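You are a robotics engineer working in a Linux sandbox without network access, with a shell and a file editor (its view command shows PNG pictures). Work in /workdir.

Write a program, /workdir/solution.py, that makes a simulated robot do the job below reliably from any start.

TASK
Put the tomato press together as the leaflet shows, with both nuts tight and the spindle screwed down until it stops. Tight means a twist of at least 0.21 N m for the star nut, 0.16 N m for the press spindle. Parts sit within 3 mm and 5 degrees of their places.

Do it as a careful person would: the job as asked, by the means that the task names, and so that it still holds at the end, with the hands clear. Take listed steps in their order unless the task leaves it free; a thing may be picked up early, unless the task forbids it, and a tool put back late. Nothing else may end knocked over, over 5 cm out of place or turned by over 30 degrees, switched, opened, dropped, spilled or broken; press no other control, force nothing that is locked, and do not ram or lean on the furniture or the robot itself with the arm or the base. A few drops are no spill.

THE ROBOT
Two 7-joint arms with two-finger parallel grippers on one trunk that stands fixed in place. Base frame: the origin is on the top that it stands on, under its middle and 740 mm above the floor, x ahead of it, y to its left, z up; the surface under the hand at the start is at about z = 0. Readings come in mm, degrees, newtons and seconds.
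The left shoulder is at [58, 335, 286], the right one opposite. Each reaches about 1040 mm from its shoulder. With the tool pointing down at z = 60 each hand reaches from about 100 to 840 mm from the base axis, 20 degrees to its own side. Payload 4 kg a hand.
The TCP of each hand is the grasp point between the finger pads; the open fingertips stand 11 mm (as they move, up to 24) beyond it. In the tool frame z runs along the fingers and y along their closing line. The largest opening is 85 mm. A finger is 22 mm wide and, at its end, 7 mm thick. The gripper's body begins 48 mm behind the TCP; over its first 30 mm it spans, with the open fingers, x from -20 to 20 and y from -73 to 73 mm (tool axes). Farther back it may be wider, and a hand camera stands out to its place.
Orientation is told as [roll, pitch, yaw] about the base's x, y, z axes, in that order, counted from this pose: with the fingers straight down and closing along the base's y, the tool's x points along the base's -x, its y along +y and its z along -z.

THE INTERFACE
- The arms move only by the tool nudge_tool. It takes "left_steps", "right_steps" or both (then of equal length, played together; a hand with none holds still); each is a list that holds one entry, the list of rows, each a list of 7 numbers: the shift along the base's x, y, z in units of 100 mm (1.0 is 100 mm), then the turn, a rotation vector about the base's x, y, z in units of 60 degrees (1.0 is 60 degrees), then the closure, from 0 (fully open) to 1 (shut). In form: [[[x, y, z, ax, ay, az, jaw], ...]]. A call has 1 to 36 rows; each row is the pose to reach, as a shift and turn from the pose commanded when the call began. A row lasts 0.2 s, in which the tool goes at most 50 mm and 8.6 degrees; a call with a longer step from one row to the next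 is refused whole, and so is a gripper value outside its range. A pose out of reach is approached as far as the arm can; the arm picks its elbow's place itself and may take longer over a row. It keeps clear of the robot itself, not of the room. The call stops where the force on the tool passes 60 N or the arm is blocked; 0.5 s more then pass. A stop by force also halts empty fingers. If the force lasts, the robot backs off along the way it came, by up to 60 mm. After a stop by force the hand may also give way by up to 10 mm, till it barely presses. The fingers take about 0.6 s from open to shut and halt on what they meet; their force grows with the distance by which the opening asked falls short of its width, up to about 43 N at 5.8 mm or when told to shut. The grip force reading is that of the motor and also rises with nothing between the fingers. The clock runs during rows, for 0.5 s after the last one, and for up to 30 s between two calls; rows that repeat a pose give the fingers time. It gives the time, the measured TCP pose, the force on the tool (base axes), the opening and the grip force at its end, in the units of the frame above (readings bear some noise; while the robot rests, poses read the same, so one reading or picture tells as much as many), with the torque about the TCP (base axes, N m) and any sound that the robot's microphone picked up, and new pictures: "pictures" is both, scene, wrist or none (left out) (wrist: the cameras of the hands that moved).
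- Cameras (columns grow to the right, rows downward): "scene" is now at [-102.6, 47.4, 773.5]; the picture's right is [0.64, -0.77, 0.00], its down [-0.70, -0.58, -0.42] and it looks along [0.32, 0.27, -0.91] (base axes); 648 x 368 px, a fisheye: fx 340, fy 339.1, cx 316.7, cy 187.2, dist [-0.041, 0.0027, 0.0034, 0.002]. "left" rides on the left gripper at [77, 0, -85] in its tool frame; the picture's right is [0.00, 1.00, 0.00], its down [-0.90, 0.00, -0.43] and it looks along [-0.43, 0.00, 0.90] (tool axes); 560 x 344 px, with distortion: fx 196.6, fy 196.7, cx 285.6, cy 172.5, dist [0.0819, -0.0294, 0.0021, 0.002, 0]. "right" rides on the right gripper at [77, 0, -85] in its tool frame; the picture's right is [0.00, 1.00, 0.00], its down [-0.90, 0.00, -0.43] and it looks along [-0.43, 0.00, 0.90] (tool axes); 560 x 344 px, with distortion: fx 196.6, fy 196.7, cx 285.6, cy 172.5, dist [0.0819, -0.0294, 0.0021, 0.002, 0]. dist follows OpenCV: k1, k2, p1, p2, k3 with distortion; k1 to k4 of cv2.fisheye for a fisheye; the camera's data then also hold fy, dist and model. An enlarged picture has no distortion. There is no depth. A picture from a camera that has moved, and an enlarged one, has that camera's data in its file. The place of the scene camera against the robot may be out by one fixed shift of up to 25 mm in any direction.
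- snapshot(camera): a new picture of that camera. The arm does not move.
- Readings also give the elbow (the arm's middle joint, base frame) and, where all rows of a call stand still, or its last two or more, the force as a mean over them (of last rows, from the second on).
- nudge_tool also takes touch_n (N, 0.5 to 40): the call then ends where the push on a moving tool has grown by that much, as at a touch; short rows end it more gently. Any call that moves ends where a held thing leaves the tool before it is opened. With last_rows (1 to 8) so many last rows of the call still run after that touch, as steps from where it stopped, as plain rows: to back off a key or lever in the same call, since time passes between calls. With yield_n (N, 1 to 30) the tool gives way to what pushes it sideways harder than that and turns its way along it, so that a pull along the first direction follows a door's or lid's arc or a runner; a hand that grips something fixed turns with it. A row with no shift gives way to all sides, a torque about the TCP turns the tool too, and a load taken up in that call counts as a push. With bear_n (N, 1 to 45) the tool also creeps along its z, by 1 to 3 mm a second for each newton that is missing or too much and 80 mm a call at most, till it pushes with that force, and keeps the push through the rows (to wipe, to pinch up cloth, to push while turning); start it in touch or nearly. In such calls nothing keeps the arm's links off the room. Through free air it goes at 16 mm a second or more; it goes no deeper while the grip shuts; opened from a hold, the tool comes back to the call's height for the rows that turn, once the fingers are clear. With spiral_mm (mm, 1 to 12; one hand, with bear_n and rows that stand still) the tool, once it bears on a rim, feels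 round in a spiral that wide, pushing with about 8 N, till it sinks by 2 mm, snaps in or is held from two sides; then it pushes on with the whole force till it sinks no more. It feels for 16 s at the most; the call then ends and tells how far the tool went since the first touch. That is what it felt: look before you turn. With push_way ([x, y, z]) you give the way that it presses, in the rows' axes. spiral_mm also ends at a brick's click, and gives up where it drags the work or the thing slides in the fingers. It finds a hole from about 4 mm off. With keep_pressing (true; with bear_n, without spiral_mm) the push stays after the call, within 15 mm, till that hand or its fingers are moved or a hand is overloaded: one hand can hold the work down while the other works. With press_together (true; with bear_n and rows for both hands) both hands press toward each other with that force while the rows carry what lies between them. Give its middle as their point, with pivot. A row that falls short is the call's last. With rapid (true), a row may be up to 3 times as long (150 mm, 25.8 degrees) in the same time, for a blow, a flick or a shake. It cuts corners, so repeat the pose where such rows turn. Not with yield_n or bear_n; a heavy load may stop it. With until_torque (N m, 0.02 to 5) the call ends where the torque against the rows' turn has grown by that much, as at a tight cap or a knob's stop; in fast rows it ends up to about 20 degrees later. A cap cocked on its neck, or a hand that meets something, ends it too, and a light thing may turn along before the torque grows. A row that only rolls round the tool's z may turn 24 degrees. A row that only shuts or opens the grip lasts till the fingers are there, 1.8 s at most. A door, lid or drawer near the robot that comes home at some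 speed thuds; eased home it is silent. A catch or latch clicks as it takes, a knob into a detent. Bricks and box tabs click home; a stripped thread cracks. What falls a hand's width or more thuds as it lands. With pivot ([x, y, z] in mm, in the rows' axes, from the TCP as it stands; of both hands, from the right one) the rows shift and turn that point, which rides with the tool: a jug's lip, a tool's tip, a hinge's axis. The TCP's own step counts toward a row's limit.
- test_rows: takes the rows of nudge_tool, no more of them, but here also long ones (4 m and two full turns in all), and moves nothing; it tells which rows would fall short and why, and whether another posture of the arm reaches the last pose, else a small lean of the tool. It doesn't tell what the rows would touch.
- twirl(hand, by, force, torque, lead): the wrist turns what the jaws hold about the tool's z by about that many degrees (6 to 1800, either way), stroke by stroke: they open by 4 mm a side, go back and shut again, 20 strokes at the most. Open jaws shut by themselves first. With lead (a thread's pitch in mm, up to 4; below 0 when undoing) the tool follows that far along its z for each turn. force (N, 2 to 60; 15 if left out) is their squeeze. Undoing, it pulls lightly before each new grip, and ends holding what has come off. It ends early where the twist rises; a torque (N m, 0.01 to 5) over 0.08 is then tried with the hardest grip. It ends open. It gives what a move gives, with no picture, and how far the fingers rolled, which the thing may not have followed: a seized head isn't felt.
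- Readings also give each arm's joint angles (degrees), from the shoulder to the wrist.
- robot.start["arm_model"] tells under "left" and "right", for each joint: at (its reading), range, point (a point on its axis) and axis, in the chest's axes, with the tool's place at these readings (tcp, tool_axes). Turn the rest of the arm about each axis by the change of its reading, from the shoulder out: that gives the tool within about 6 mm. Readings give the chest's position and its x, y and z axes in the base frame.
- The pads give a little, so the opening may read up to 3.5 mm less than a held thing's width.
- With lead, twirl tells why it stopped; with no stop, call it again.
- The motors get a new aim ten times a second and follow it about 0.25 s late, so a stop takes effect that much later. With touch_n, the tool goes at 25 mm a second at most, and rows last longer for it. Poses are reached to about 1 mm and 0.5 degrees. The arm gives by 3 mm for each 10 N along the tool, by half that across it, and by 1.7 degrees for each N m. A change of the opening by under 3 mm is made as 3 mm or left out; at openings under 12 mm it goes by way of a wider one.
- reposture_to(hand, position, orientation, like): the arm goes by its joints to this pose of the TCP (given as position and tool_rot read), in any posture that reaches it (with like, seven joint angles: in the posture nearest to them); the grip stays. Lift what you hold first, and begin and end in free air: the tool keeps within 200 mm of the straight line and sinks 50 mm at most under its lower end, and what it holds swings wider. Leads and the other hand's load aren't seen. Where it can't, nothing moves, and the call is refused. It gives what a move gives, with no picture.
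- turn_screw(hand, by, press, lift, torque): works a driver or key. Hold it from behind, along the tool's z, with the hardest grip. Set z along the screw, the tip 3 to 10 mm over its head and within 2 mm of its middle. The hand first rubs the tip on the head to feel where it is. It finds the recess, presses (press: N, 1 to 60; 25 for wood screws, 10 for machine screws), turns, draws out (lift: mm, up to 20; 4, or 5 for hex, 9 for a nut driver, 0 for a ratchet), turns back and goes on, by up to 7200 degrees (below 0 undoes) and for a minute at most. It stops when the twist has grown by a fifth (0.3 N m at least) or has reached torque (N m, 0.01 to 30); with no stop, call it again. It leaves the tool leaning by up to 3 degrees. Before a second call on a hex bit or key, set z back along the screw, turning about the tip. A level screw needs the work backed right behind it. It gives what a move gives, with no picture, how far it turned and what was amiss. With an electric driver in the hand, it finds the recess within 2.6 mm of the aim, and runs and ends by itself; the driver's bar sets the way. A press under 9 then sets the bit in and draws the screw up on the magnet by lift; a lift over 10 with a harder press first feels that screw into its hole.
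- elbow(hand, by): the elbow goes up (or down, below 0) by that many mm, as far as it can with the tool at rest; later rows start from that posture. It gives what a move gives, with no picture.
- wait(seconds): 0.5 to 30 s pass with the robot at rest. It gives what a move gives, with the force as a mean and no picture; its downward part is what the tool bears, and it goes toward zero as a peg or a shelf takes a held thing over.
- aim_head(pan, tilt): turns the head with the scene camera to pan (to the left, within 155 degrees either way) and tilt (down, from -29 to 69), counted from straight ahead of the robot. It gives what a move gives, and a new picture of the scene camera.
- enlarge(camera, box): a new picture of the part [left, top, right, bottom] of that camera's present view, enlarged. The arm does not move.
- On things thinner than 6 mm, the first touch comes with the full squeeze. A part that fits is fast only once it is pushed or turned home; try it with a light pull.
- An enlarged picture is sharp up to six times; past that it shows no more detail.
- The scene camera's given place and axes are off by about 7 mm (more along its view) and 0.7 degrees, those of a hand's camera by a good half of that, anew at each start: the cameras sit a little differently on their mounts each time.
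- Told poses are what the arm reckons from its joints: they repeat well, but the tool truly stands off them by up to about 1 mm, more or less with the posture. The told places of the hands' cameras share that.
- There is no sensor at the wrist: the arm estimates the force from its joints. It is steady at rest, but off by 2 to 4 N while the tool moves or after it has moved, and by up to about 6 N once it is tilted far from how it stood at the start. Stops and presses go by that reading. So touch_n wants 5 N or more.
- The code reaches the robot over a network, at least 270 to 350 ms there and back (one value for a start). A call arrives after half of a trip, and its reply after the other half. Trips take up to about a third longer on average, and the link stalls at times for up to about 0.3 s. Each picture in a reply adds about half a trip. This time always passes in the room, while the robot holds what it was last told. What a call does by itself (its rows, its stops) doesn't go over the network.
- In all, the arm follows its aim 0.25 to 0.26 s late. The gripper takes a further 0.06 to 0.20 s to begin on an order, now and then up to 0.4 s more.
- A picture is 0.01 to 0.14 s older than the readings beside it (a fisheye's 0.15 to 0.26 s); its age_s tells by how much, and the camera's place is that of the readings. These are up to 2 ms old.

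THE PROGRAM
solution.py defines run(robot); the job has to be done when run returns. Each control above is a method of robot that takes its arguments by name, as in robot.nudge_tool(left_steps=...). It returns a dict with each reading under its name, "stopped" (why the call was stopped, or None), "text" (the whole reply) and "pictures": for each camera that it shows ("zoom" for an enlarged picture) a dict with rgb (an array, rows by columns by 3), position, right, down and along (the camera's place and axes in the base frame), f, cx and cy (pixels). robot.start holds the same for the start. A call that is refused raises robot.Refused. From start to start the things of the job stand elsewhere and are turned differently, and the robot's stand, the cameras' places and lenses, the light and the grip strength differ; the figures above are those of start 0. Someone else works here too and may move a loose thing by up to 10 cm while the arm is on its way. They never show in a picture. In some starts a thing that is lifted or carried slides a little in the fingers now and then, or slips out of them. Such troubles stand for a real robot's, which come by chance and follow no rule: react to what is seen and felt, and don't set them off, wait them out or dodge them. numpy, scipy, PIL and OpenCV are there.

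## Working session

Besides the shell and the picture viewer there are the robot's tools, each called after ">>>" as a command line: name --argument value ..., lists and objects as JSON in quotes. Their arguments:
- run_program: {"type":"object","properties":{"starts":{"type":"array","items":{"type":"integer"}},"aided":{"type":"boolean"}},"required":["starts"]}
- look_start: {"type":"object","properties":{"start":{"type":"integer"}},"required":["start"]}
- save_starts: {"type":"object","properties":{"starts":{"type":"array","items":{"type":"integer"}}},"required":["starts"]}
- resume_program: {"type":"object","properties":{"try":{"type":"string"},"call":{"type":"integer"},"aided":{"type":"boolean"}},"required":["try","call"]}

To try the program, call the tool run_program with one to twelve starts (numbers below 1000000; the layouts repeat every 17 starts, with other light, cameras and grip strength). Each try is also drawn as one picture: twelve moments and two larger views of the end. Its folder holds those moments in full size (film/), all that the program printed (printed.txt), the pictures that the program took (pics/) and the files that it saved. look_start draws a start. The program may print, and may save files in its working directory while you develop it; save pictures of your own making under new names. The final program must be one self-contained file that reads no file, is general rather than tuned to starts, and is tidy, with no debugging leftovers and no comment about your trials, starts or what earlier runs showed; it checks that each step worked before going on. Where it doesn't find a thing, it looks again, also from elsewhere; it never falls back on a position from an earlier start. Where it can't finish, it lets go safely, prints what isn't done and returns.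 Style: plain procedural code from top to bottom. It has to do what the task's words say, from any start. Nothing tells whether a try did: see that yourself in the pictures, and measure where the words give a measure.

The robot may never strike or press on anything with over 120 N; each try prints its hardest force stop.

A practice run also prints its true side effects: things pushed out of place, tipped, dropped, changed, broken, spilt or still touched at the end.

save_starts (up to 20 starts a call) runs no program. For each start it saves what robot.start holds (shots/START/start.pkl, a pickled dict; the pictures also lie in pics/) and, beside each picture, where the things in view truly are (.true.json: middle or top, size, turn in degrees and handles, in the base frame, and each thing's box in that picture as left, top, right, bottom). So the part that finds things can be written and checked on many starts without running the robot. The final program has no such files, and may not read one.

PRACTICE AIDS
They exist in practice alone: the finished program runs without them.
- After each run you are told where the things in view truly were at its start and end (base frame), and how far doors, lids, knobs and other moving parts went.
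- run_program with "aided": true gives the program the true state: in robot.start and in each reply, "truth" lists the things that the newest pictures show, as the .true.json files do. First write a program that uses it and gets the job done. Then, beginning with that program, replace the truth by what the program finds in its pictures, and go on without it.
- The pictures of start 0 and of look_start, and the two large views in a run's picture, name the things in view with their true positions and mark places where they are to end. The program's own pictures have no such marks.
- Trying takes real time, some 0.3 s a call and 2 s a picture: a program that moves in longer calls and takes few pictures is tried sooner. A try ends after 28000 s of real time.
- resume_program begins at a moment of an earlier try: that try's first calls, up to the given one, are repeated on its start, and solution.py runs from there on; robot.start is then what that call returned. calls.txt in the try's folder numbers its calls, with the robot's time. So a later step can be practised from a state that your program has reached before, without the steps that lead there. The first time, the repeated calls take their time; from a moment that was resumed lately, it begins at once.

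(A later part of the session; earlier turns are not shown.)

```bash
cd /workdir; cat src/f_move.py src/g_look.py
```

```text
# ---------------------------------------------------------------- room to move

def bounds(thing):
    """The corners of the box round a thing, and the inverse of its pose."""
    if thing.get('bounds', [None])[0] is not thing['pose']:
        corners = apply(thing['pose'], SHAPES[thing['kind']]['corners']).astype(np.float32)
        thing['bounds'] = thing['pose'], corners.min(0), corners.max(0), inv(thing['pose']).astype(np.float32)
    return thing['bounds'][1:]


def room_at(points, skip=(), most=20):
    """How far points are from the nearest thing on the table, up to the most."""
    flat = np.ascontiguousarray(points.reshape(-1, 3).T, np.float32)
    room = np.full(flat.shape[1], most, np.float32)
    low, high = flat.min(1) - most, flat.max(1) + most
    for thing in S['things']:
        first, last, back = bounds(thing)
        if (first > high).any() or (last < low).any() or thing.get('hand') or any(thing is other for other in skip):
            continue
        near = np.flatnonzero(((flat > first[:, None] - most) & (flat < last[:, None] + most)).all(0))
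        local = back[:3, :3] @ flat[:, near] + back[:3, 3:]
        for solid in SHAPES[thing['kind']]['solids'] if len(near) else []:
            close = np.flatnonzero(((local > solid['box'][0] - most) & (local < solid['box'][1] + most)).all(0))
            apart = (solid['planes'][:, :3] @ local[:, close] - solid['planes'][:, 3:]).max(0)
            room[near[close]] = np.minimum(room[near[close]], apart)
    return room.reshape(points.shape[:-1])


def clutter_room(points):
    """How far points are from the low things of no known kind."""
    cells = (points[..., 1::-1] - CELLS[0, :2]) / 5
    return np.maximum(lookup(S['clutter'], cells), points[..., 2] - 25)


def from_rod(points, a, b):
    """How far points are from the straight line between a and b."""
    along = (((points - a) * (b - a)).sum(-1) / np.square(b - a).sum(-1)).clip(0, 1)
    return np.linalg.norm(points - a - along[..., None] * (b - a), axis=-1)


def note_rest(hand):
    """Note where an arm's links are while it waits."""
    tool, places, _ = forward(hand, joints(hand)[None])
    S['rods'][hand] = [(places[0, 1], places[0, 3], 55), (places[0, 3], places[0, 5], 55), (places[0, 5], tool[0, :3, 3], 90)]


def room_from_robot(points, hand):
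    """How far points are from the other arm, where it last came to rest."""
    rods = S['rods'][OTHER_HAND[hand]]
    flat = np.ascontiguousarray(points.reshape(-1, 3).T)
    low, high = flat.min(1) - 130, flat.max(1) + 130
    return np.min([np.full(points.shape[:-1], 99.0)]
                  + [from_rod(points, a, b) - radius for a, b, radius in rods
                     if (np.maximum(a, b) > low).all() and (np.minimum(a, b) < high).all()], 0)


def hand_room(hand, poses, opening, skip=()):
    """The least room around the hand at each of these poses."""
    points, needs = hand_points(int(round(opening)))
    points = apply(poses, points)
    room = np.minimum(room_at(points, skip, 23), clutter_room(points))
    room = np.minimum(room, room_from_robot(points[:, ::3], hand).min(1)[:, None]) - needs
    return np.minimum(room.min(1), np.where(needs > 0, points[..., 2] + 2, 99).min(1))


@functools.cache
def thing_points(kind):
    return skin(SHAPES[kind]['solids'], 9)


def load_room(hand, thing, poses, skip=()):
    """The least room around a carried thing at each of these poses of it."""
    points = apply(poses, thing_points(thing['kind']))
    return np.minimum(room_at(points, [thing, *skip]), room_from_robot(points, hand)).min(1)


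def arm_room(hand, places):
    """The least room around the arm's links, for a stack of joint places."""
    parts = span(0, 1, 0.125)[:, None]
    links = [places[:, None, a] + parts * (places[:, None, b] - places[:, None, a]) for a, b in ((1, 3), (3, 5), (5, 6))]
    points = np.concatenate(links, 1)
    own = [thing for thing in S['things'] if thing.get('arm') == hand]
    room = np.minimum(np.minimum(room_at(points, own, 80), points[..., 2]), room_from_robot(points, hand))
    column = from_rod(links[2], np.r_[arm_foot(hand), 0], np.r_[arm_foot(hand), 300]) - 47
    return np.minimum(room.min(1), column.min(1)) - 50


# ---------------------------------------------------------------- travel

SAFE_HEIGHT = 128.0  # above all that may stand loose on the table


def to_polar(hand, poses):
    """Bearing and distance from the arm's foot, height, the fingers' lean (two parts) and the roll about them."""
    out = poses[..., :2, 3] - arm_foot(hand)
    bearing = heading(out)
    local = Rotation.from_rotvec(-bearing[..., None] * Z, degrees=True).as_matrix() @ poses[..., :3, :3]
    swing = unit(np.cross(-Z, local[..., 2])) * np.degrees(np.arccos(-local[..., 2, 2:].clip(-1, 1)))
    upright = Rotation.from_rotvec(-swing, degrees=True).as_matrix() @ local
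    return np.stack([bearing, np.linalg.norm(out, axis=-1), poses[..., 2, 3], swing[..., 0], swing[..., 1],
                     heading(upright[..., 0])], -1)


def from_polar(hand, polar):
    """The poses for a stack of such figures; at no roll the camera is on the outer side."""
    polar = np.array(polar, float)
    turns = [polar[:, :1] * Z, polar[:, 3:6] * [1, 1, 0], (polar[:, 5:] + 180) * Z]
    bearing, swing, roll = (Rotation.from_rotvec(t, degrees=True).as_matrix() for t in turns)
    poses = np.tile(np.eye(4), (len(polar), 1, 1))
    poses[:, :3, :3] = bearing @ swing @ roll @ DOWN[:3, :3]
    poses[:, :3, 3] = np.r_[arm_foot(hand), 0] + bearing[:, :, 0] * polar[:, 1:2] + polar[:, 2:3] * Z
    return poses


def postures(hand, poses):
    """Elbow-up joint angles for these poses, and what each costs; a pose out of reach costs 999."""
    polar = to_polar(hand, poses)
    q = np.tile([0.0, 30, 0, 90, 0, 60, 0], (len(poses), 1))
    q[:, 0], q[:, 6] = -SIDE[hand] * polar[:, 0], -SIDE[hand] * polar[:, 5].clip(-150, 150)
    q, miss, places = solve(hand, poses, q, 14)
    limits = np.array(S['arm'][hand]['range'], float)
    limits[5, 0] = 0
    spare = np.minimum(q - limits[:, 0], limits[:, 1] - q)
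    room = arm_room(hand, places)
    cost = np.maximum(0, 1 - spare / [20, 20, 100, 30, 60, 20, 25]).sum(1) + np.maximum(0, 1 - room / 25)
    return q, np.where((miss < 0.5) & (spare > [4, 4, 4, 2.2, 4, 4, 4]).all(1) & (room > 4), cost, 999)


def follows(hand, poses, q):
    """The joint angles after these poses if the arm can follow them from q, else None."""
    q, trail = q[None], []
    for pose in poses:
        q, miss, places = solve(hand, pose, q, 4)
        if miss[0] > 1.5:
            return None
        trail.append(places[0])
    return q[0] if not trail or arm_room(hand, np.array(trail)).min() > 0 else None


def way_room(hand, poses):
    """The least room around the hand and its load at each pose."""
    room = np.minimum(hand_room(hand, poses, max(gap(hand), 85 * (1 - S['jaw'][hand]))), poses[:, 2, 3] - 20)
    thing = S['held'][hand]
    if thing:
        carried = poses @ thing['grip']
        room = np.min([room, load_room(hand, thing, carried), apply(carried, SHAPES[thing['kind']]['corners'])[..., 2].min(1)], 0)
    return room


def is_clear(hand, poses, growth=0.25):
    """Whether the hand has room on this way; it needs less near the ends if it is tight there."""
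    room = way_room(hand, poses)
    needs = [min(room[end], 6) - 2 + growth * (distance(poses, poses[end]) + angle(poses, poses[end])) for end in (0, -1)]
    return (room >= np.minimum(np.minimum(*needs), 16)).all()


def lowest(hand, tool):
    """The height of the lowest point of the hand and its load."""
    points, thing = hand_points(int(round(gap(hand))))[0], S['held'][hand]
    if thing:
        points = np.vstack([points, apply(thing['grip'], SHAPES[thing['kind']]['corners'])])
    return apply(tool, points)[:, 2].min()


def eased(fine):
    """Rows along these closely spaced poses that start and end gently."""
    length = np.r_[0, np.cumsum(np.maximum(distance(fine[:-1], fine[1:]) / 43, angle(fine[:-1], fine[1:]) / 7.2))]
    steps = np.r_[0.4, np.ones(max(0, int(np.ceil(length[-1] - 1.25)))), 0.6, 0.25]
    index = np.interp(np.cumsum(steps) / steps.sum() * length[-1], length, np.arange(len(fine)))
    return list(fine[np.round(index).astype(int)]) if length[-1] > 0.005 else []


def way_up(hand, pose, q, height):
    """The end of a straight way up from this pose, with nothing lower than the height, and the joint angles there; or None."""
    rise = height - lowest(hand, pose)
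    if rise <= 0:
        return pose, q
    outward, back = unit(pose[:3, 3] * [1, 1, 0] - np.r_[arm_foot(hand), 0]), -pose[:3, 2] * [1, 1, 0]
    across = np.cross(Z, outward)
    for aside in (0 * X, back, -0.5 * outward, 0.5 * outward, 0.6 * across, -0.6 * across, 2 * back, -1.2 * outward, 1.2 * outward):
        top = shift(*rise * (Z + aside)) @ pose
        poses = np.array([pose] + line(pose, top, 20))
        angles = follows(hand, poses, q)
        if angles is not None and is_clear(hand, poses, 0):
            return top, angles
    return None


def way_by_rows(hand, start, goal, q, like, heights):
    """The shortest clear way round the arm's foot, at one of the heights, that ends near a posture; or None."""
    first, last = to_polar(hand, start), to_polar(hand, goal)
    last[5] += 360 * np.round((first[5] - SIDE[hand] * (like[6] - q[6]) - last[5]) / 360)
    for height in heights:
        stops = [first] + [np.r_[end[:2], height, end[3:]] for end in (first, last) if height] + [last]
        poses = [pose for a, b in zip(stops[:-1], stops[1:]) for pose in eased(from_polar(hand, a + span(0, 1, 0.002)[:, None] * (b - a)))]
        if is_clear(hand, np.array([start] + poses + [goal])):
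            angles = follows(hand, poses, q)
            if angles is not None and np.abs(angles - like)[[1, 3, 5]].max() < 8 and np.abs(angles - like).max() < 40:
                return poses
    return None


def way_by_joints(hand, start, goal):
    """Postures that lead from one to another, if need be by way of a raised or a folded arm; or None."""
    stops = [[None] + [np.r_[-SIDE[hand] * to_polar(hand, forward(hand, q[None])[0][0])[0], middle, q[6]]
                       for middle in ([-2, 0, 84, 0, 88], [-24, 0, 112, 0, 92])] for q in (start, goal)]
    ways = [[q for q in (start, first, last, goal) if q is not None] for first in stops[0] for last in stops[1]]
    for way in sorted(ways, key=lambda way: np.abs(np.diff(way, axis=0)).max(1).sum()):
        legs = list(zip(way[:-1], way[1:]))
        tools, places, _ = forward(hand, np.vstack([np.linspace(a, b, 2 + int(np.abs(b - a).max() / 3)) for a, b in legs]))
        if is_clear(hand, tools) and arm_room(hand, places).min() > 0:
            return [q for a, b in legs for q in np.linspace(a, b, 2 + int(np.abs(b - a)[:6].max() / 60))[1:]]
    return None


def reposture(hand, q):
    """Move the arm by its joints. Returns whether it got there."""
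    pose = forward(hand, q[None])[0][0]
    orientation = Rotation.from_matrix(pose[:3, :3] @ DOWN[:3, :3]).as_euler('xyz', degrees=True)
    return not command('reposture_to', hand=hand, position=pose[:3, 3].tolist(), orientation=orientation.tolist(), like=q.tolist())


def straight(a, b):
    return eased(np.array([a] + line(a, b, 1, 0.2)))


def travel(hand, goal, like=None):
    """Take the hand to the goal through free air, to end near a posture. Returns whether it got there."""
    start = tool_pose(hand)
    like = postures(hand, goal[None])[0][0] if like is None else like
    poses = way_by_rows(hand, start, goal, joints(hand), like, [None])
    if poses is None:
        up, down = way_up(hand, start, joints(hand), SAFE_HEIGHT), way_up(hand, goal, like, SAFE_HEIGHT)
        if not up:
            draw_back(hand)
        if not up or not down:
            log('  no way', 'up' if not up else 'down', to_polar(hand, start), to_polar(hand, goal))  #dev
            return False
        top = max(up[0][2, 3], down[0][2, 3])
        across = way_by_rows(hand, up[0], down[0], up[1], down[1], [None, top] + [z for z in (200, 270, 350, 430) if z > top + 20])
        if across is None:
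            stops = way_by_joints(hand, up[1], down[1])
            log('  by joints', stops and len(stops), joints(hand).round(), like.round())  #dev
            if not stops or play(hand, straight(start, up[0])) or not all(reposture(hand, q) for q in stops):
                return False
            poses = straight(tool_pose(hand), goal)
        else:
            poses = straight(start, up[0]) + across + straight(down[0], goal)
    return not play(hand, poses) and distance(tool_pose(hand), goal) < 6


def go_over(hand, tool, height, back=0.0):
    """Travel to above this pose of the tool, drawn back along the fingers, with nothing lower than the height."""
    near = tool @ shift(0, 0, -back)
    q = follows(hand, line(tool, near), postures(hand, tool[None])[0][0])
    top = q is not None and way_up(hand, near, q, height)
    return bool(top) and travel(hand, *top)


# ---------------------------------------------------------------- looking

def camera_pose(picture):
    pose = shift(*picture['position'])
    pose[:3, :3] = np.array([picture['right'], picture['down'], picture['along']]).T
    return pose


def make_view(hand, tool, picture, opening):
    """A picture with its camera's place; 'open' marks the pixels that the hand leaves free."""
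    camera = tool @ S['camera'][hand]
    view = dict(eye=camera[:3, 3], axes=camera[:3, :3], f=picture['f'], centre=np.array([picture['cx'], picture['cy']]) - 0.5,
                tone=tones(picture['rgb']), tool=tool, hand=hand)
    view['rgb'] = picture['rgb']  #dev
    view['open'] = np.pad(np.ones(np.array(picture['rgb'].shape[:2]) - 4, np.uint8), 2)
    if opening is not None:
        view['open'] &= ~covered(view, [(hand_solids(opening, 15)[:7] + [cuboid(0, 38, -24, 24, -100, -66)], tool)], 2)
    return view


def look(hand, points=None):
    """A view from the hand's camera, enlarged so far that it still holds these points."""
    lens = S['robot'].start['pictures'][hand]
    size = np.array(lens['rgb'].shape[1::-1])
    low, high = np.zeros(2), size
    if points is not None:
        local = apply(inv(tool_pose(hand) @ S['camera'][hand]), points)
        pixels = (1.03 * lens['f'] * local[:, :2] / np.maximum(local[:, 2:], 1) + [lens['cx'], lens['cy']]).clip(0, size)
        half = size / 2 * np.clip(((np.ptp(pixels, axis=0) + 8) / size).max(), 1 / 6, 1)
        middle = ((pixels.min(0) + pixels.max(0)) / 2).clip(half, size - half)
        low, high = middle - half, middle + half
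    reply = S['robot'].enlarge(camera=hand, box=np.round(np.r_[low, high]).astype(int).tolist())
    for thing in filter(None, S['held'].values()):
        thing['pose'] = tool_pose(thing['hand']) @ thing['grip']
    keep(hand, reply)  #dev
    return make_view(hand, tool_pose(hand), reply['pictures']['zoom'], gap(hand))


def true_camera(hand, picture):
    """Where the camera sits on the tool, from a picture of the open fingers."""
    view, marks = make_view(hand, tool_pose(hand), picture, None), finger_marks()
    shifts = grid(*[span(-14, 14, 0.9)] * 3)
    best = shifts[edge_scores(marks, view['tool'], shifts @ view['tool'][:3, :3].T, view, 3, 200)[0].argmax()]
    seen, support = fit(marks, view['tool'] @ shift(*best), [view], [2, 2, 2, 0.15, 0.15, 0.15], reaches=(1, 0.7, 0.5, 0.4))
    return inv(seen) @ view['tool'] @ S['camera'][hand], support
```

```bash
cd /workdir; cat src/h_find.py
```

```text
# ---------------------------------------------------------------- finding things

def things(*kinds):
    return [thing for thing in S['things'] if thing['kind'] in kinds]


def lacking(kind):
    """Whether a thing of this kind is still to be found. One for which no plan could be made may be a mistake."""
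    return sum(not thing.get('doubted') for thing in things(kind)) < COUNTS[kind]


def press_pose():
    return things('base')[0]['pose']


def middle_of(thing):
    return apply(thing['pose'], SHAPES[thing['kind']]['middle'][None])[0]


def blocks_of(some):
    return [(SHAPES[thing['kind']]['solids'], thing['pose']) for thing in some]


def on_table(points, margin=0.0):
    """Which points lie over the press's stretch of the table."""
    x, y, _ = np.moveaxis(apply(inv(things('room')[0]['pose']), points), -1, 0)
    return (x > margin) & (x < TABLE_DEPTH - margin) & (y < -margin) & (y > margin - STRETCH)


def learn_table_tone(views):
    """The table's tone in each hand's camera, from the patch in front of the trunk."""
    patch = grid(span(80, 300, 10), span(-200, 450, 10), [0])
    for hand in {view['hand'] for view in views}:
        seen = [lookup(view['tone'], project(view, patch[in_sight(view, patch)])[0]) for view in views if view['hand'] == hand]
        S['table'][hand] = np.median(np.vstack(seen), 0)


def sort_colours(view):
    """Give each pixel a colour by how its tone differs from the table's."""
    tone = cv2.GaussianBlur(view['tone'], (0, 0), 0.7) - S['table'][view['hand']].astype(np.float32)
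    for reach in (0.05, 0.03):
        plain = (np.abs(tone[::3, ::3, 1:]).max(2) < reach) & (np.abs(tone[::3, ::3, 0]) < 0.7) & (view['open'][::3, ::3] > 0)
        if plain.mean() > 0.06:
            tone -= np.median(tone[::3, ::3][plain], 0)
    bright, red, yellow = np.moveaxis(tone, 2, 0)
    grey = np.abs(red) + np.abs(yellow) < 0.085
    weight = (grey & (view['open'] > 0) & (np.abs(bright) < 0.5))[::4, ::4].astype(np.float32)
    around = cv2.GaussianBlur(weight * bright[::4, ::4], (0, 0), 12) / (cv2.GaussianBlur(weight, (0, 0), 12) + 0.05)
    dim = (bright < cv2.resize(np.minimum(around, 0), bright.shape[::-1]) - 0.3) & (red + yellow < 0.03)
    blue = red + yellow < -0.085
    wood = (yellow + 0.25 * bright > 0.185) & (bright > -0.55) & (red > 0.06)
    view['colour'] = np.select([(red > 0.3) & (yellow < 0.5 * red - 0.08), wood, (yellow > 0.055) & (red > 0.06),
                                (blue & (bright < -0.05)) | dim, blue | (bright > 0.3), grey],
                               [RED, WOOD, BROWN, DARK, PALE, TABLE], OTHER).astype(np.uint8)


def match(kind, pose, shifts, views, step):
    """How well edges and colours bear out a thing at the pose, moved by each of the shifts, to within a step."""
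    shape, total, weight = SHAPES[kind], 0.0, 0.0
    for view in views:
        edges, shown = edge_scores(shape, pose, shifts, view, step / max(grain(view, apply(pose, shape['middle'][None])[0]), 0.1))
        total, weight = total + edges * colour_scores(shape, pose, shifts, view) * shown, weight + shown
    return total / (weight + 0.25)


def close_in(kind, pose, views, reach):
    """The best pose within reach of this one, moved and turned on the table."""
    middle = apply(pose, SHAPES[kind]['middle'][None])[0]
    shifts = grid(span(-reach, reach, reach / 4), span(-reach, reach, reach / 4), [0])
    turns = np.degrees(reach / SHAPES[kind]['radius']) * np.array([0, -0.3, 0.3, -0.6, 0.6, -1, 1])
    poses = [shift(*middle) @ turn(Z, a) @ shift(*-middle) @ pose for a in turns[:1 if looks_round(kind, pose) else 7]]
    scores = np.array([match(kind, turned, shifts, views, reach / 3) for turned in poses])
    best = np.unravel_index(scores.argmax(), scores.shape)
    return shift(*shifts[best[1]]) @ poses[best[0]], scores.max()


def looks_round(kind, pose):
    return kind in ROUND and lean(pose) < 10


def sweep(kind, rests, places, views, step):
    """For each place on the table, the best of these resting poses and its score."""
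    scores = np.zeros((len(rests), len(places)))
    tiles = np.floor(places[:, :2] / max(0.45 * views[0]['eye'][2], 2 * SHAPES[kind]['radius'])) @ [1, 1000]
    for part in (tiles == key for key in np.unique(tiles)):
        middle = places[part].mean(0)
        facing = [view for view in views if in_sight(view, places[part] + 10 * Z).any() or kind == 'leaflet']
        for n, rest in enumerate(rests if facing else []):
            scores[n, part] = match(kind, shift(*middle) @ rest, places[part] - middle, facing, step)
    poses = np.array(rests)[scores.argmax(0)]
    poses[:, :3, 3] += places
    return poses, scores.max(0)


def find_room(views):
    """The table with the wall at its end and the railing along its front, from where its colour shows."""
    seen = np.zeros(len(CELLS), np.uint8)
    for view in views:
        seen |= at_cells(view, (view['colour'] == TABLE) & view['open'])
    cells = CELLS[cv2.morphologyEx(seen.reshape(MAP_SIZE, -1), cv2.MORPH_OPEN, np.ones((9, 9), np.uint8)).ravel() > 0]
    rears, best = np.arange(-400, 1, 3), (0, 0, 0)
    for yaw in span(-90, 45, 0.5):
        across = np.sort(cells @ turn(Z, yaw)[:3, 0])
        counts = np.searchsorted(across, rears + TABLE_DEPTH - 10) - np.searchsorted(across, rears + 10)
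        best = max(best, (counts.max(), yaw, rears[counts.argmax()]))
    pose = turn(Z, best[1]) @ shift(best[2])
    local = apply(inv(pose), cells)
    pose = pose @ shift(0, np.percentile(local[(local[:, 0] > 100) & (local[:, 0] < 500), 1], 99.7) + 5)
    return dict(kind='room', pose=fit(SHAPES['room'], pose, views, [10, 10, 0, 0, 0, 1], reaches=(14, 8, 5, 3))[0])


def at_cells(view, mask):
    """Which cells of the table's map show within this mask."""
    pixels, depth = project(view, CELLS)
    return (lookup(255 * mask.astype(np.uint8), pixels) == 255) & (depth > 50) & (depth < 1000)


def find_leaflets(views):
    room = things('room')[0]['pose']
    places = apply(room, grid(span(400, 700, 20), span(-2000, -200, 20), [0]))
    poses, scores = sweep('leaflet', [turn(Z, heading(room[:, 0]) + a) for a in span(-15, 15, 5)], places, views, 18)
    found = []
    for _ in range(2):
        pose, score = close_in('leaflet', close_in('leaflet', poses[scores.argmax()], views, 24)[0], views, 8)
        scores[distance(poses, pose) < 420] = 0
        log('leaflet', round(score, 2), pose[:2, 3], heading(pose[:, 0]))  #dev
        if score > 0.22:
            found.append(dict(kind='leaflet', pose=fit(SHAPES['leaflet'], pose, views, [4, 4, 0, 0, 0, 1], reaches=(6, 4, 3))[0]))
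    return found


def neighbours(thing):
    """The things that may hide a part of this one."""
    return [other for other in S['things'] if other is not thing and other['kind'] != 'room'
            and np.linalg.norm(middle_of(other) - middle_of(thing)) < SHAPES[other['kind']]['radius'] + SHAPES[thing['kind']]['radius'] + 130]


def shown_spots(thing, view):
    """The thing's spots that face the camera, their colours, and which of them nothing hides."""
    points, colours = facing_spots(SHAPES[thing['kind']], thing['pose'], view)
    shown = in_sight(view, points)
    for solids, pose in blocks_of(neighbours(thing) + [thing]) if shown.any() else []:
        shown[shown] = ~hidden(solids, pose, view['eye'], points[shown] + 1.5 * unit(view['eye'] - points[shown]))
    return points, colours, shown


def colours_seen(thing, view):
    """How much of a thing is in sight, and which shares of that have its own colour and the table's."""
    points, colours, shown = shown_spots(thing, view)
    if not shown.any():
        return 0.0, 0.0, 0.0
    columns, rows = np.round(project(view, points[shown])[0]).astype(int).T
    found = view['colour'][rows, columns]
    return shown.mean(), np.mean(found & colours[shown] > 0), np.mean(found == TABLE)


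def levelled(thing, view):
    """The nearest pose in which a part rests on the bare table, with its middle at the same place in the view."""
    kind, pose = thing['kind'], thing['pose']
    spins = np.arange(0, 360, dict(stave=90, yoke=180).get(kind, 5))
    ups = np.array([(pose @ turn(Z, spin) @ turn(X, -tilt))[:3, 2] for spin, tilt in grid(spins, TOPPLED[kind])])
    up = ups[ups[:, 2].argmax()]
    rest = resting(kind, turn(unit(np.cross(up, Z)), np.degrees(np.arccos(min(up[2], 1)))) @ pose)
    place = ground(view, project(view, middle_of(thing)[None])[0], middle_of(dict(thing, pose=rest))[2])[0]
    return shift(*place[:2]) @ rest


def best_view(thing, views):
    """The view that shows a thing in most detail, and its blur there: a pixel's size, counted larger if a part is hidden."""
    blurs = [max(grain(view, middle_of(thing)), 0.2) / max(np.r_[shown_spots(thing, view)[2], 0].mean(), 1e-3) ** 2 for view in views]
    return views[np.argmin(blurs)], min(blurs)


def spout_first(pose, views):
    """This pose of the base or its opposite: the one with the spout where red has shown, till staves are in the press."""
    body = [solid for n, solid in enumerate(SHAPES['base']['solids']) if n != 2]
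    for view in views if len(S['seated']) < 3 else []:
        for side in (1, -1):
            spots = apply(pose, side * grid([-5, 0, 5], [-100, -104, -108], [0]) + 27 * Z)
            pixels = project(view, spots)[0]
            shown = in_sight(view, spots) & ~hidden(body, pose, view['eye'], ground(view, pixels))
            red, bare = (lookup(np.uint8(view['colour'] == colour), pixels)[shown].sum() for colour in (RED, TABLE))
            S['spout'] = S['spout'] - side * pose[:3, 1] * (float(red) - bare) / max(grain(view, spots[0]), 1)
    return pose @ turn(Z, 180 * (S['spout'] @ pose[:3, 1] > 0))


def settle(thing, views, reach):
    """Fit a thing to the best of the views. Returns whether edges and colours there bear it out."""
    kind, shape = thing['kind'], SHAPES[thing['kind']]
    view, thing['blur'] = best_view(thing, views)
    fine = max(0.8, 0.6 * grain(view, middle_of(thing)))
    options = dict(others=blocks_of(neighbours(thing)), reaches=np.geomspace(max(reach, 2 * fine), fine, 5))
    may_lean = kind == 'stave' or thing.get('fallen')
    pose = levelled(thing, view) if may_lean else thing['pose']
    pose, support = fit(shape, pose, [view], [5, 5, 0, 0, 0, 0 if looks_round(kind, pose) else 5],
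                        frame=inv(pose) @ shift(*middle_of(dict(thing, pose=pose))), **options)
    if may_lean:
        free, free_support = fit(shape, thing['pose'], [view], [6, 6, 6, 8, 8, 8], frame=shift(*shape['middle']), **options)
        sunk = room_at(apply(pose, thing_points(kind)), [thing]).min() < -3.5
        raised = apply(free - pose, shape['middle'][None])[0, 2] > (2 + 2 * fine) * min(1, 55 / shape['radius'])
        if free_support > support + (-0.05 if sunk else 0.08) and raised:
            pose, support = free, free_support
    thing['pose'] = spout_first(pose, views) if kind == 'base' and support > 0.35 else pose
    shown, own, bare = colours_seen(thing, view)
    thing.update(support=support, likeness=support * own)
    log('   fit', kind, middle_of(thing), 'tilt %.1f blur %.2f support %.2f shown %.2f own %.2f bare %.2f' % (tilt_of(pose), thing['blur'], support, shown, own, bare))  #dev
    return support > 0.35 and support * own > 0.33 and own > 0.65 and shown > 0.2


def explain(view, some):
    """Close the pixels that these things account for."""
    for thing in some:
        own = np.bitwise_or.reduce(SHAPES[thing['kind']]['spot_colours']) if thing['kind'] in COUNTS else 255
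        size = 1 + int(np.clip(1.5 / grain(view, middle_of(thing)), 1, 6)) + 4 * (thing['kind'] not in COUNTS)
        view['open'] = view['open'] & ~(covered(view, blocks_of([thing]), size) & ((view['colour'] != WOOD) | (own & WOOD > 0)))


def blobs(view, colour):
    """The open pixels of a colour, without those in thin streaks."""
    size = 3 + 2 * int(1.2 * view['f'] / view['eye'][2])
    return np.argwhere(cv2.erode((view['colour'] & colour > 0) * view['open'], np.ones((size, size), np.uint8)))[:, ::-1]


def search_step(kind):
    return np.clip(SHAPES[kind]['radius'] / 10, 3.5, 9)


def guesses(kind, rests, propped, rest_of):
    """Poses that a thing may have where its colour shows, with their scores; it has a propped pose only next to another thing."""
    colour, anchor, period = SIGNS[kind]
    radius, step = SHAPES[kind]['radius'], search_step(kind)
    poses, scores = [np.zeros((0, 4, 4))], [np.zeros(0)]
    signs = [blobs(view, colour) for view in rest_of]
    for n, rest in enumerate(rests + propped):
        x, y, z = apply(rest, np.array([anchor], float))[0]
        places = np.vstack([ground(view, pixels, z) for view, pixels in zip(rest_of, signs)])
        places = np.unique(np.round(places[on_table(places, 5)] / step) @ [1, 1j, 0]) * step
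        places = np.c_[places.real, places.imag, 0 * places.real]
        if n >= len(rests) and len(places):
            places = places[room_at(places + z * Z, most=radius + 20) < radius + 10]
        if len(places) > 3:
            yaws = [0] if looks_round(kind, rest) else span(0, 360 if propped else period, np.degrees(1.6 * step / radius))[1:]
            found = sweep(kind, [turn(Z, a) @ shift(-x, -y) @ rest for a in yaws], places, rest_of, step)
            poses, scores = poses + [found[0]], scores + [found[1]]
    return np.vstack(poses), np.concatenate(scores)


def discover(kind, views, rest_of):
    """Search what is left of the views for more things of a kind."""
    anchor, step = np.array([SIGNS[kind][1]], float), search_step(kind)
    poses, scores = guesses(kind, [resting(kind, turn(X, tilt), support) for tilt, support in RESTS.get(kind, [(0, 0)])], [], rest_of)
    for _ in range(3 * COUNTS[kind] + 1):
        if not len(scores) or scores.max() < 0.1 or not lacking(kind):
            break
        guess = poses[scores.argmax()]
        scores[(distance(poses, guess) < 3 * step) & (angle(poses, guess) < 25)] = 0
        pose, score = close_in(kind, guess, rest_of, step)
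        thing = dict(kind=kind, pose=pose)
        if score > 0.15 and settle(thing, views, step):
            log('   new', kind, 'score %.2f' % score)  #dev
            S['things'].append(thing)
            points = apply(poses, anchor)[:, 0]
            before = np.sum([in_sight(view, points) for view in rest_of], 0)
            for view in rest_of:
                explain(view, [thing])
            scores *= np.sum([in_sight(view, points) for view in rest_of], 0) > 0.5 * before


def unexplained_on_press(view):
    """Like unexplained, but the press stays open, and only those of its edges count that its parts don't account for."""
    press = things('base') + S['seated']
    rest = {key: value for key, value in view.items() if isinstance(key, str)}
    rest['open'] = unexplained(view)['open'] | view['open'] & covered(view, blocks_of(press), 6)
    rest['fresh'] = np.ones(view['open'].shape, np.uint8)
    for thing in press:
        shape, width = SHAPES[thing['kind']], 2 + int(2 / grain(view, middle_of(thing)))
        index = shown_edges(shape, thing['pose'], view, blocks_of(neighbours(thing)), 2000)
        ends = [project(view, apply(thing['pose'], shape['points'][index] + mm * shape['along'][index]))[0] for mm in (-2, 2)]
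        cv2.polylines(rest['fresh'], np.round(np.stack(ends, 1)).astype(np.int32), False, 0, width)
    explain(rest, loose('stave', 'plate', 'block'))
    return rest


def discover_fallen(kind, views):
    """Search the views for parts of a kind that may lie in any way, on the table or on other things."""
    step, rest_of = search_step(kind), [unexplained_on_press(view) for view in views]
    rests = [turn(X, tilt) for tilt in TOPPLED[kind]] + [turn(Y, 90)] * (kind == 'stave')
    if kind == 'yoke':
        propped = [turn(Y, pitch) @ turn(X, roll) for pitch, roll in grid(span(0, 24, 6), span(-90, 90, 30))]
    elif kind == 'stave':
        propped = [turn(X, tilt) @ turn(Z, spin) for tilt, spin in grid(span(6, 90, 12), span(0, 150, 30))]
    else:
        propped = [turn(X, tilt) for tilt in span(0, 180, 15)]
    poses, scores = guesses(kind, [resting(kind, rest) for rest in rests],
                            [resting(kind, rest, support) for rest in propped for support in (0, 28, 70, 115)], rest_of)
    best = np.argsort(-scores)[:3000]
    poses, scores = poses[best], scores[best]
    if len(best):
        scores *= np.percentile(room_at(apply(poses, thing_points(kind)[::3])), 15, axis=1) > -4
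    found = []
    while len(scores) and scores.max() > 0.1 and len(found) < 30:
        thing = dict(kind=kind, pose=close_in(kind, poses[scores.argmax()], rest_of, step)[0], fallen=True)
        scores[(distance(poses, poses[scores.argmax()]) < 3 * step) & (angle(poses, poses[scores.argmax()]) < 20)] = 0
        likely = settle(thing, views, step) and settle(thing, views, step / 2) and thing['support'] > 0.58
        found.append((likely * thing['likeness'] * match(kind, thing['pose'], np.zeros((1, 3)), rest_of, 1.5)[0], thing))
        log('      cand', found[-1][0] * 100)  #dev
    for score, thing in sorted(found, key=lambda each: -each[0]):
        points = apply(thing['pose'], thing_points(kind))
        if (score > 0.14 and lacking(kind) and np.percentile(room_at(points), 5) > -3
                and max(in_sight(view, points).mean() for view in rest_of) > 0.6):
            log('   fallen', kind, middle_of(thing), tilt_of(thing['pose']), '%.2f %.2f' % (thing['support'], score), check(thing))  #dev
            S['things'].append(thing)
            for view in rest_of:
                explain(view, [thing])


def unexplained(view):
    """A copy of the view in which only the table, and what is on it but not yet known, is open."""
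    rest = dict(view, open=view['open'] & covered(view, [([cuboid(4, TABLE_DEPTH - 4, -1900, -2, 0, 1)], things('room')[0]['pose'])]))
    explain(rest, [thing for thing in S['things'] if thing['kind'] != 'room'])
    return rest


def forget(thing):
    S['things'] = [other for other in S['things'] if other is not thing]


def known(thing):
    return any(other is thing for other in S['things'])


def loose(*kinds):
    """The things of these kinds that are neither in a hand nor in the press."""
    return [thing for thing in things(*kinds) if not thing.get('hand') and 'seat' not in thing]


def follow_base():
    """What sits in the press goes where its base is."""
    S['things'] = [thing for thing in S['things'] if 'seat' not in thing]
    for base in things('base'):
        for thing in S['seated']:
            thing['pose'] = base['pose'] @ thing['seat']
        S['things'] += S['seated']


def move_press(pose):
    things('base')[0]['pose'] = pose
    follow_base()


def recheck(views, wanted):
    """Fit the loose things anew where the views cast doubt on them or show them better, and forget those that they don't bear out.

    Returns the forgotten things that may be there all the same.
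    """
    unsure = []
    for thing in sorted(loose(*COUNTS), key=lambda thing: -middle_of(thing)[2]):
        view, blur = best_view(thing, views)
        shown, own, bare = colours_seen(thing, view)
        before = dict(thing)
        doubt = (blur < 0.8 * thing['blur'] or bare > 0.15 or own < 0.6) and not (thing['kind'] == 'base' and S['seated'])
        if shown < 0.25 or not (thing is wanted or doubt):
            continue
        borne_out = bare < 0.6 and (settle(thing, [view], np.clip(3 * thing['blur'], 3, 9)) or thing['support'] > 0.7 + bare / 3)
        if not borne_out or thing is wanted and thing.get('fallen') and thing['support'] < 0.55:
            thing.update(before)
            if blur < 2.5 or bare > 0.6:
                log('   gone', thing['kind'], middle_of(thing), 'shown %.2f own %.2f bare %.2f' % (shown, own, bare))  #dev
                forget(thing)
                unsure += [thing] * int(bare < 0.45 and thing is not wanted)
    return unsure


def notice(views, wanted=None, fallen=None):
    """Bring the things up to date with these views; the wanted one is fitted anew in any case, and one kind may have fallen."""
    for view in views:
        sort_colours(view)
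    unsure = recheck(views, wanted)
    kept = list(S['things'])
    follow_base()
    if not things('base'):
        discover('base', views, [unexplained(view) for view in views])
        follow_base()
    if fallen and lacking(fallen):
        discover_fallen(fallen, views)
    missing = [kind for kind in COUNTS if lacking(kind) and kind != 'base' and (things('base') or not S['seated'])]
    rest_of = [unexplained(view) for view in views] if missing else []
    for kind in missing:
        discover(kind, views, rest_of)
    for thing in unsure:
        new = [other for other in things(thing['kind']) if all(other is not old for old in kept)]
        if lacking(thing['kind']) and all(np.linalg.norm(middle_of(other) - middle_of(thing)) > 45 for other in new):
            S['things'].append(thing)
            kept.append(thing)
    S['things'] = [thing for thing in S['things'] if not thing.get('doubted') or lacking(thing['kind'])]
    follow_base()


def map_clutter(views):
    """How far each cell of the table's map is from what else lies about."""
    strange, bare = np.zeros((2, len(CELLS)), bool)
    for view in views:
        rest = unexplained(view)
        strange |= at_cells(rest, (rest['colour'] & (PALE | BROWN | OTHER) > 0) & rest['open'])
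        bare |= at_cells(view, (view['colour'] == TABLE) & view['open'])
    clutter = cv2.morphologyEx((strange & ~bare).reshape(MAP_SIZE, -1).astype(np.uint8), cv2.MORPH_OPEN, np.ones((3, 3), np.uint8))
    S['clutter'] = 5 * cv2.distanceTransform(1 - clutter, cv2.DIST_L2, 3) - 12
```

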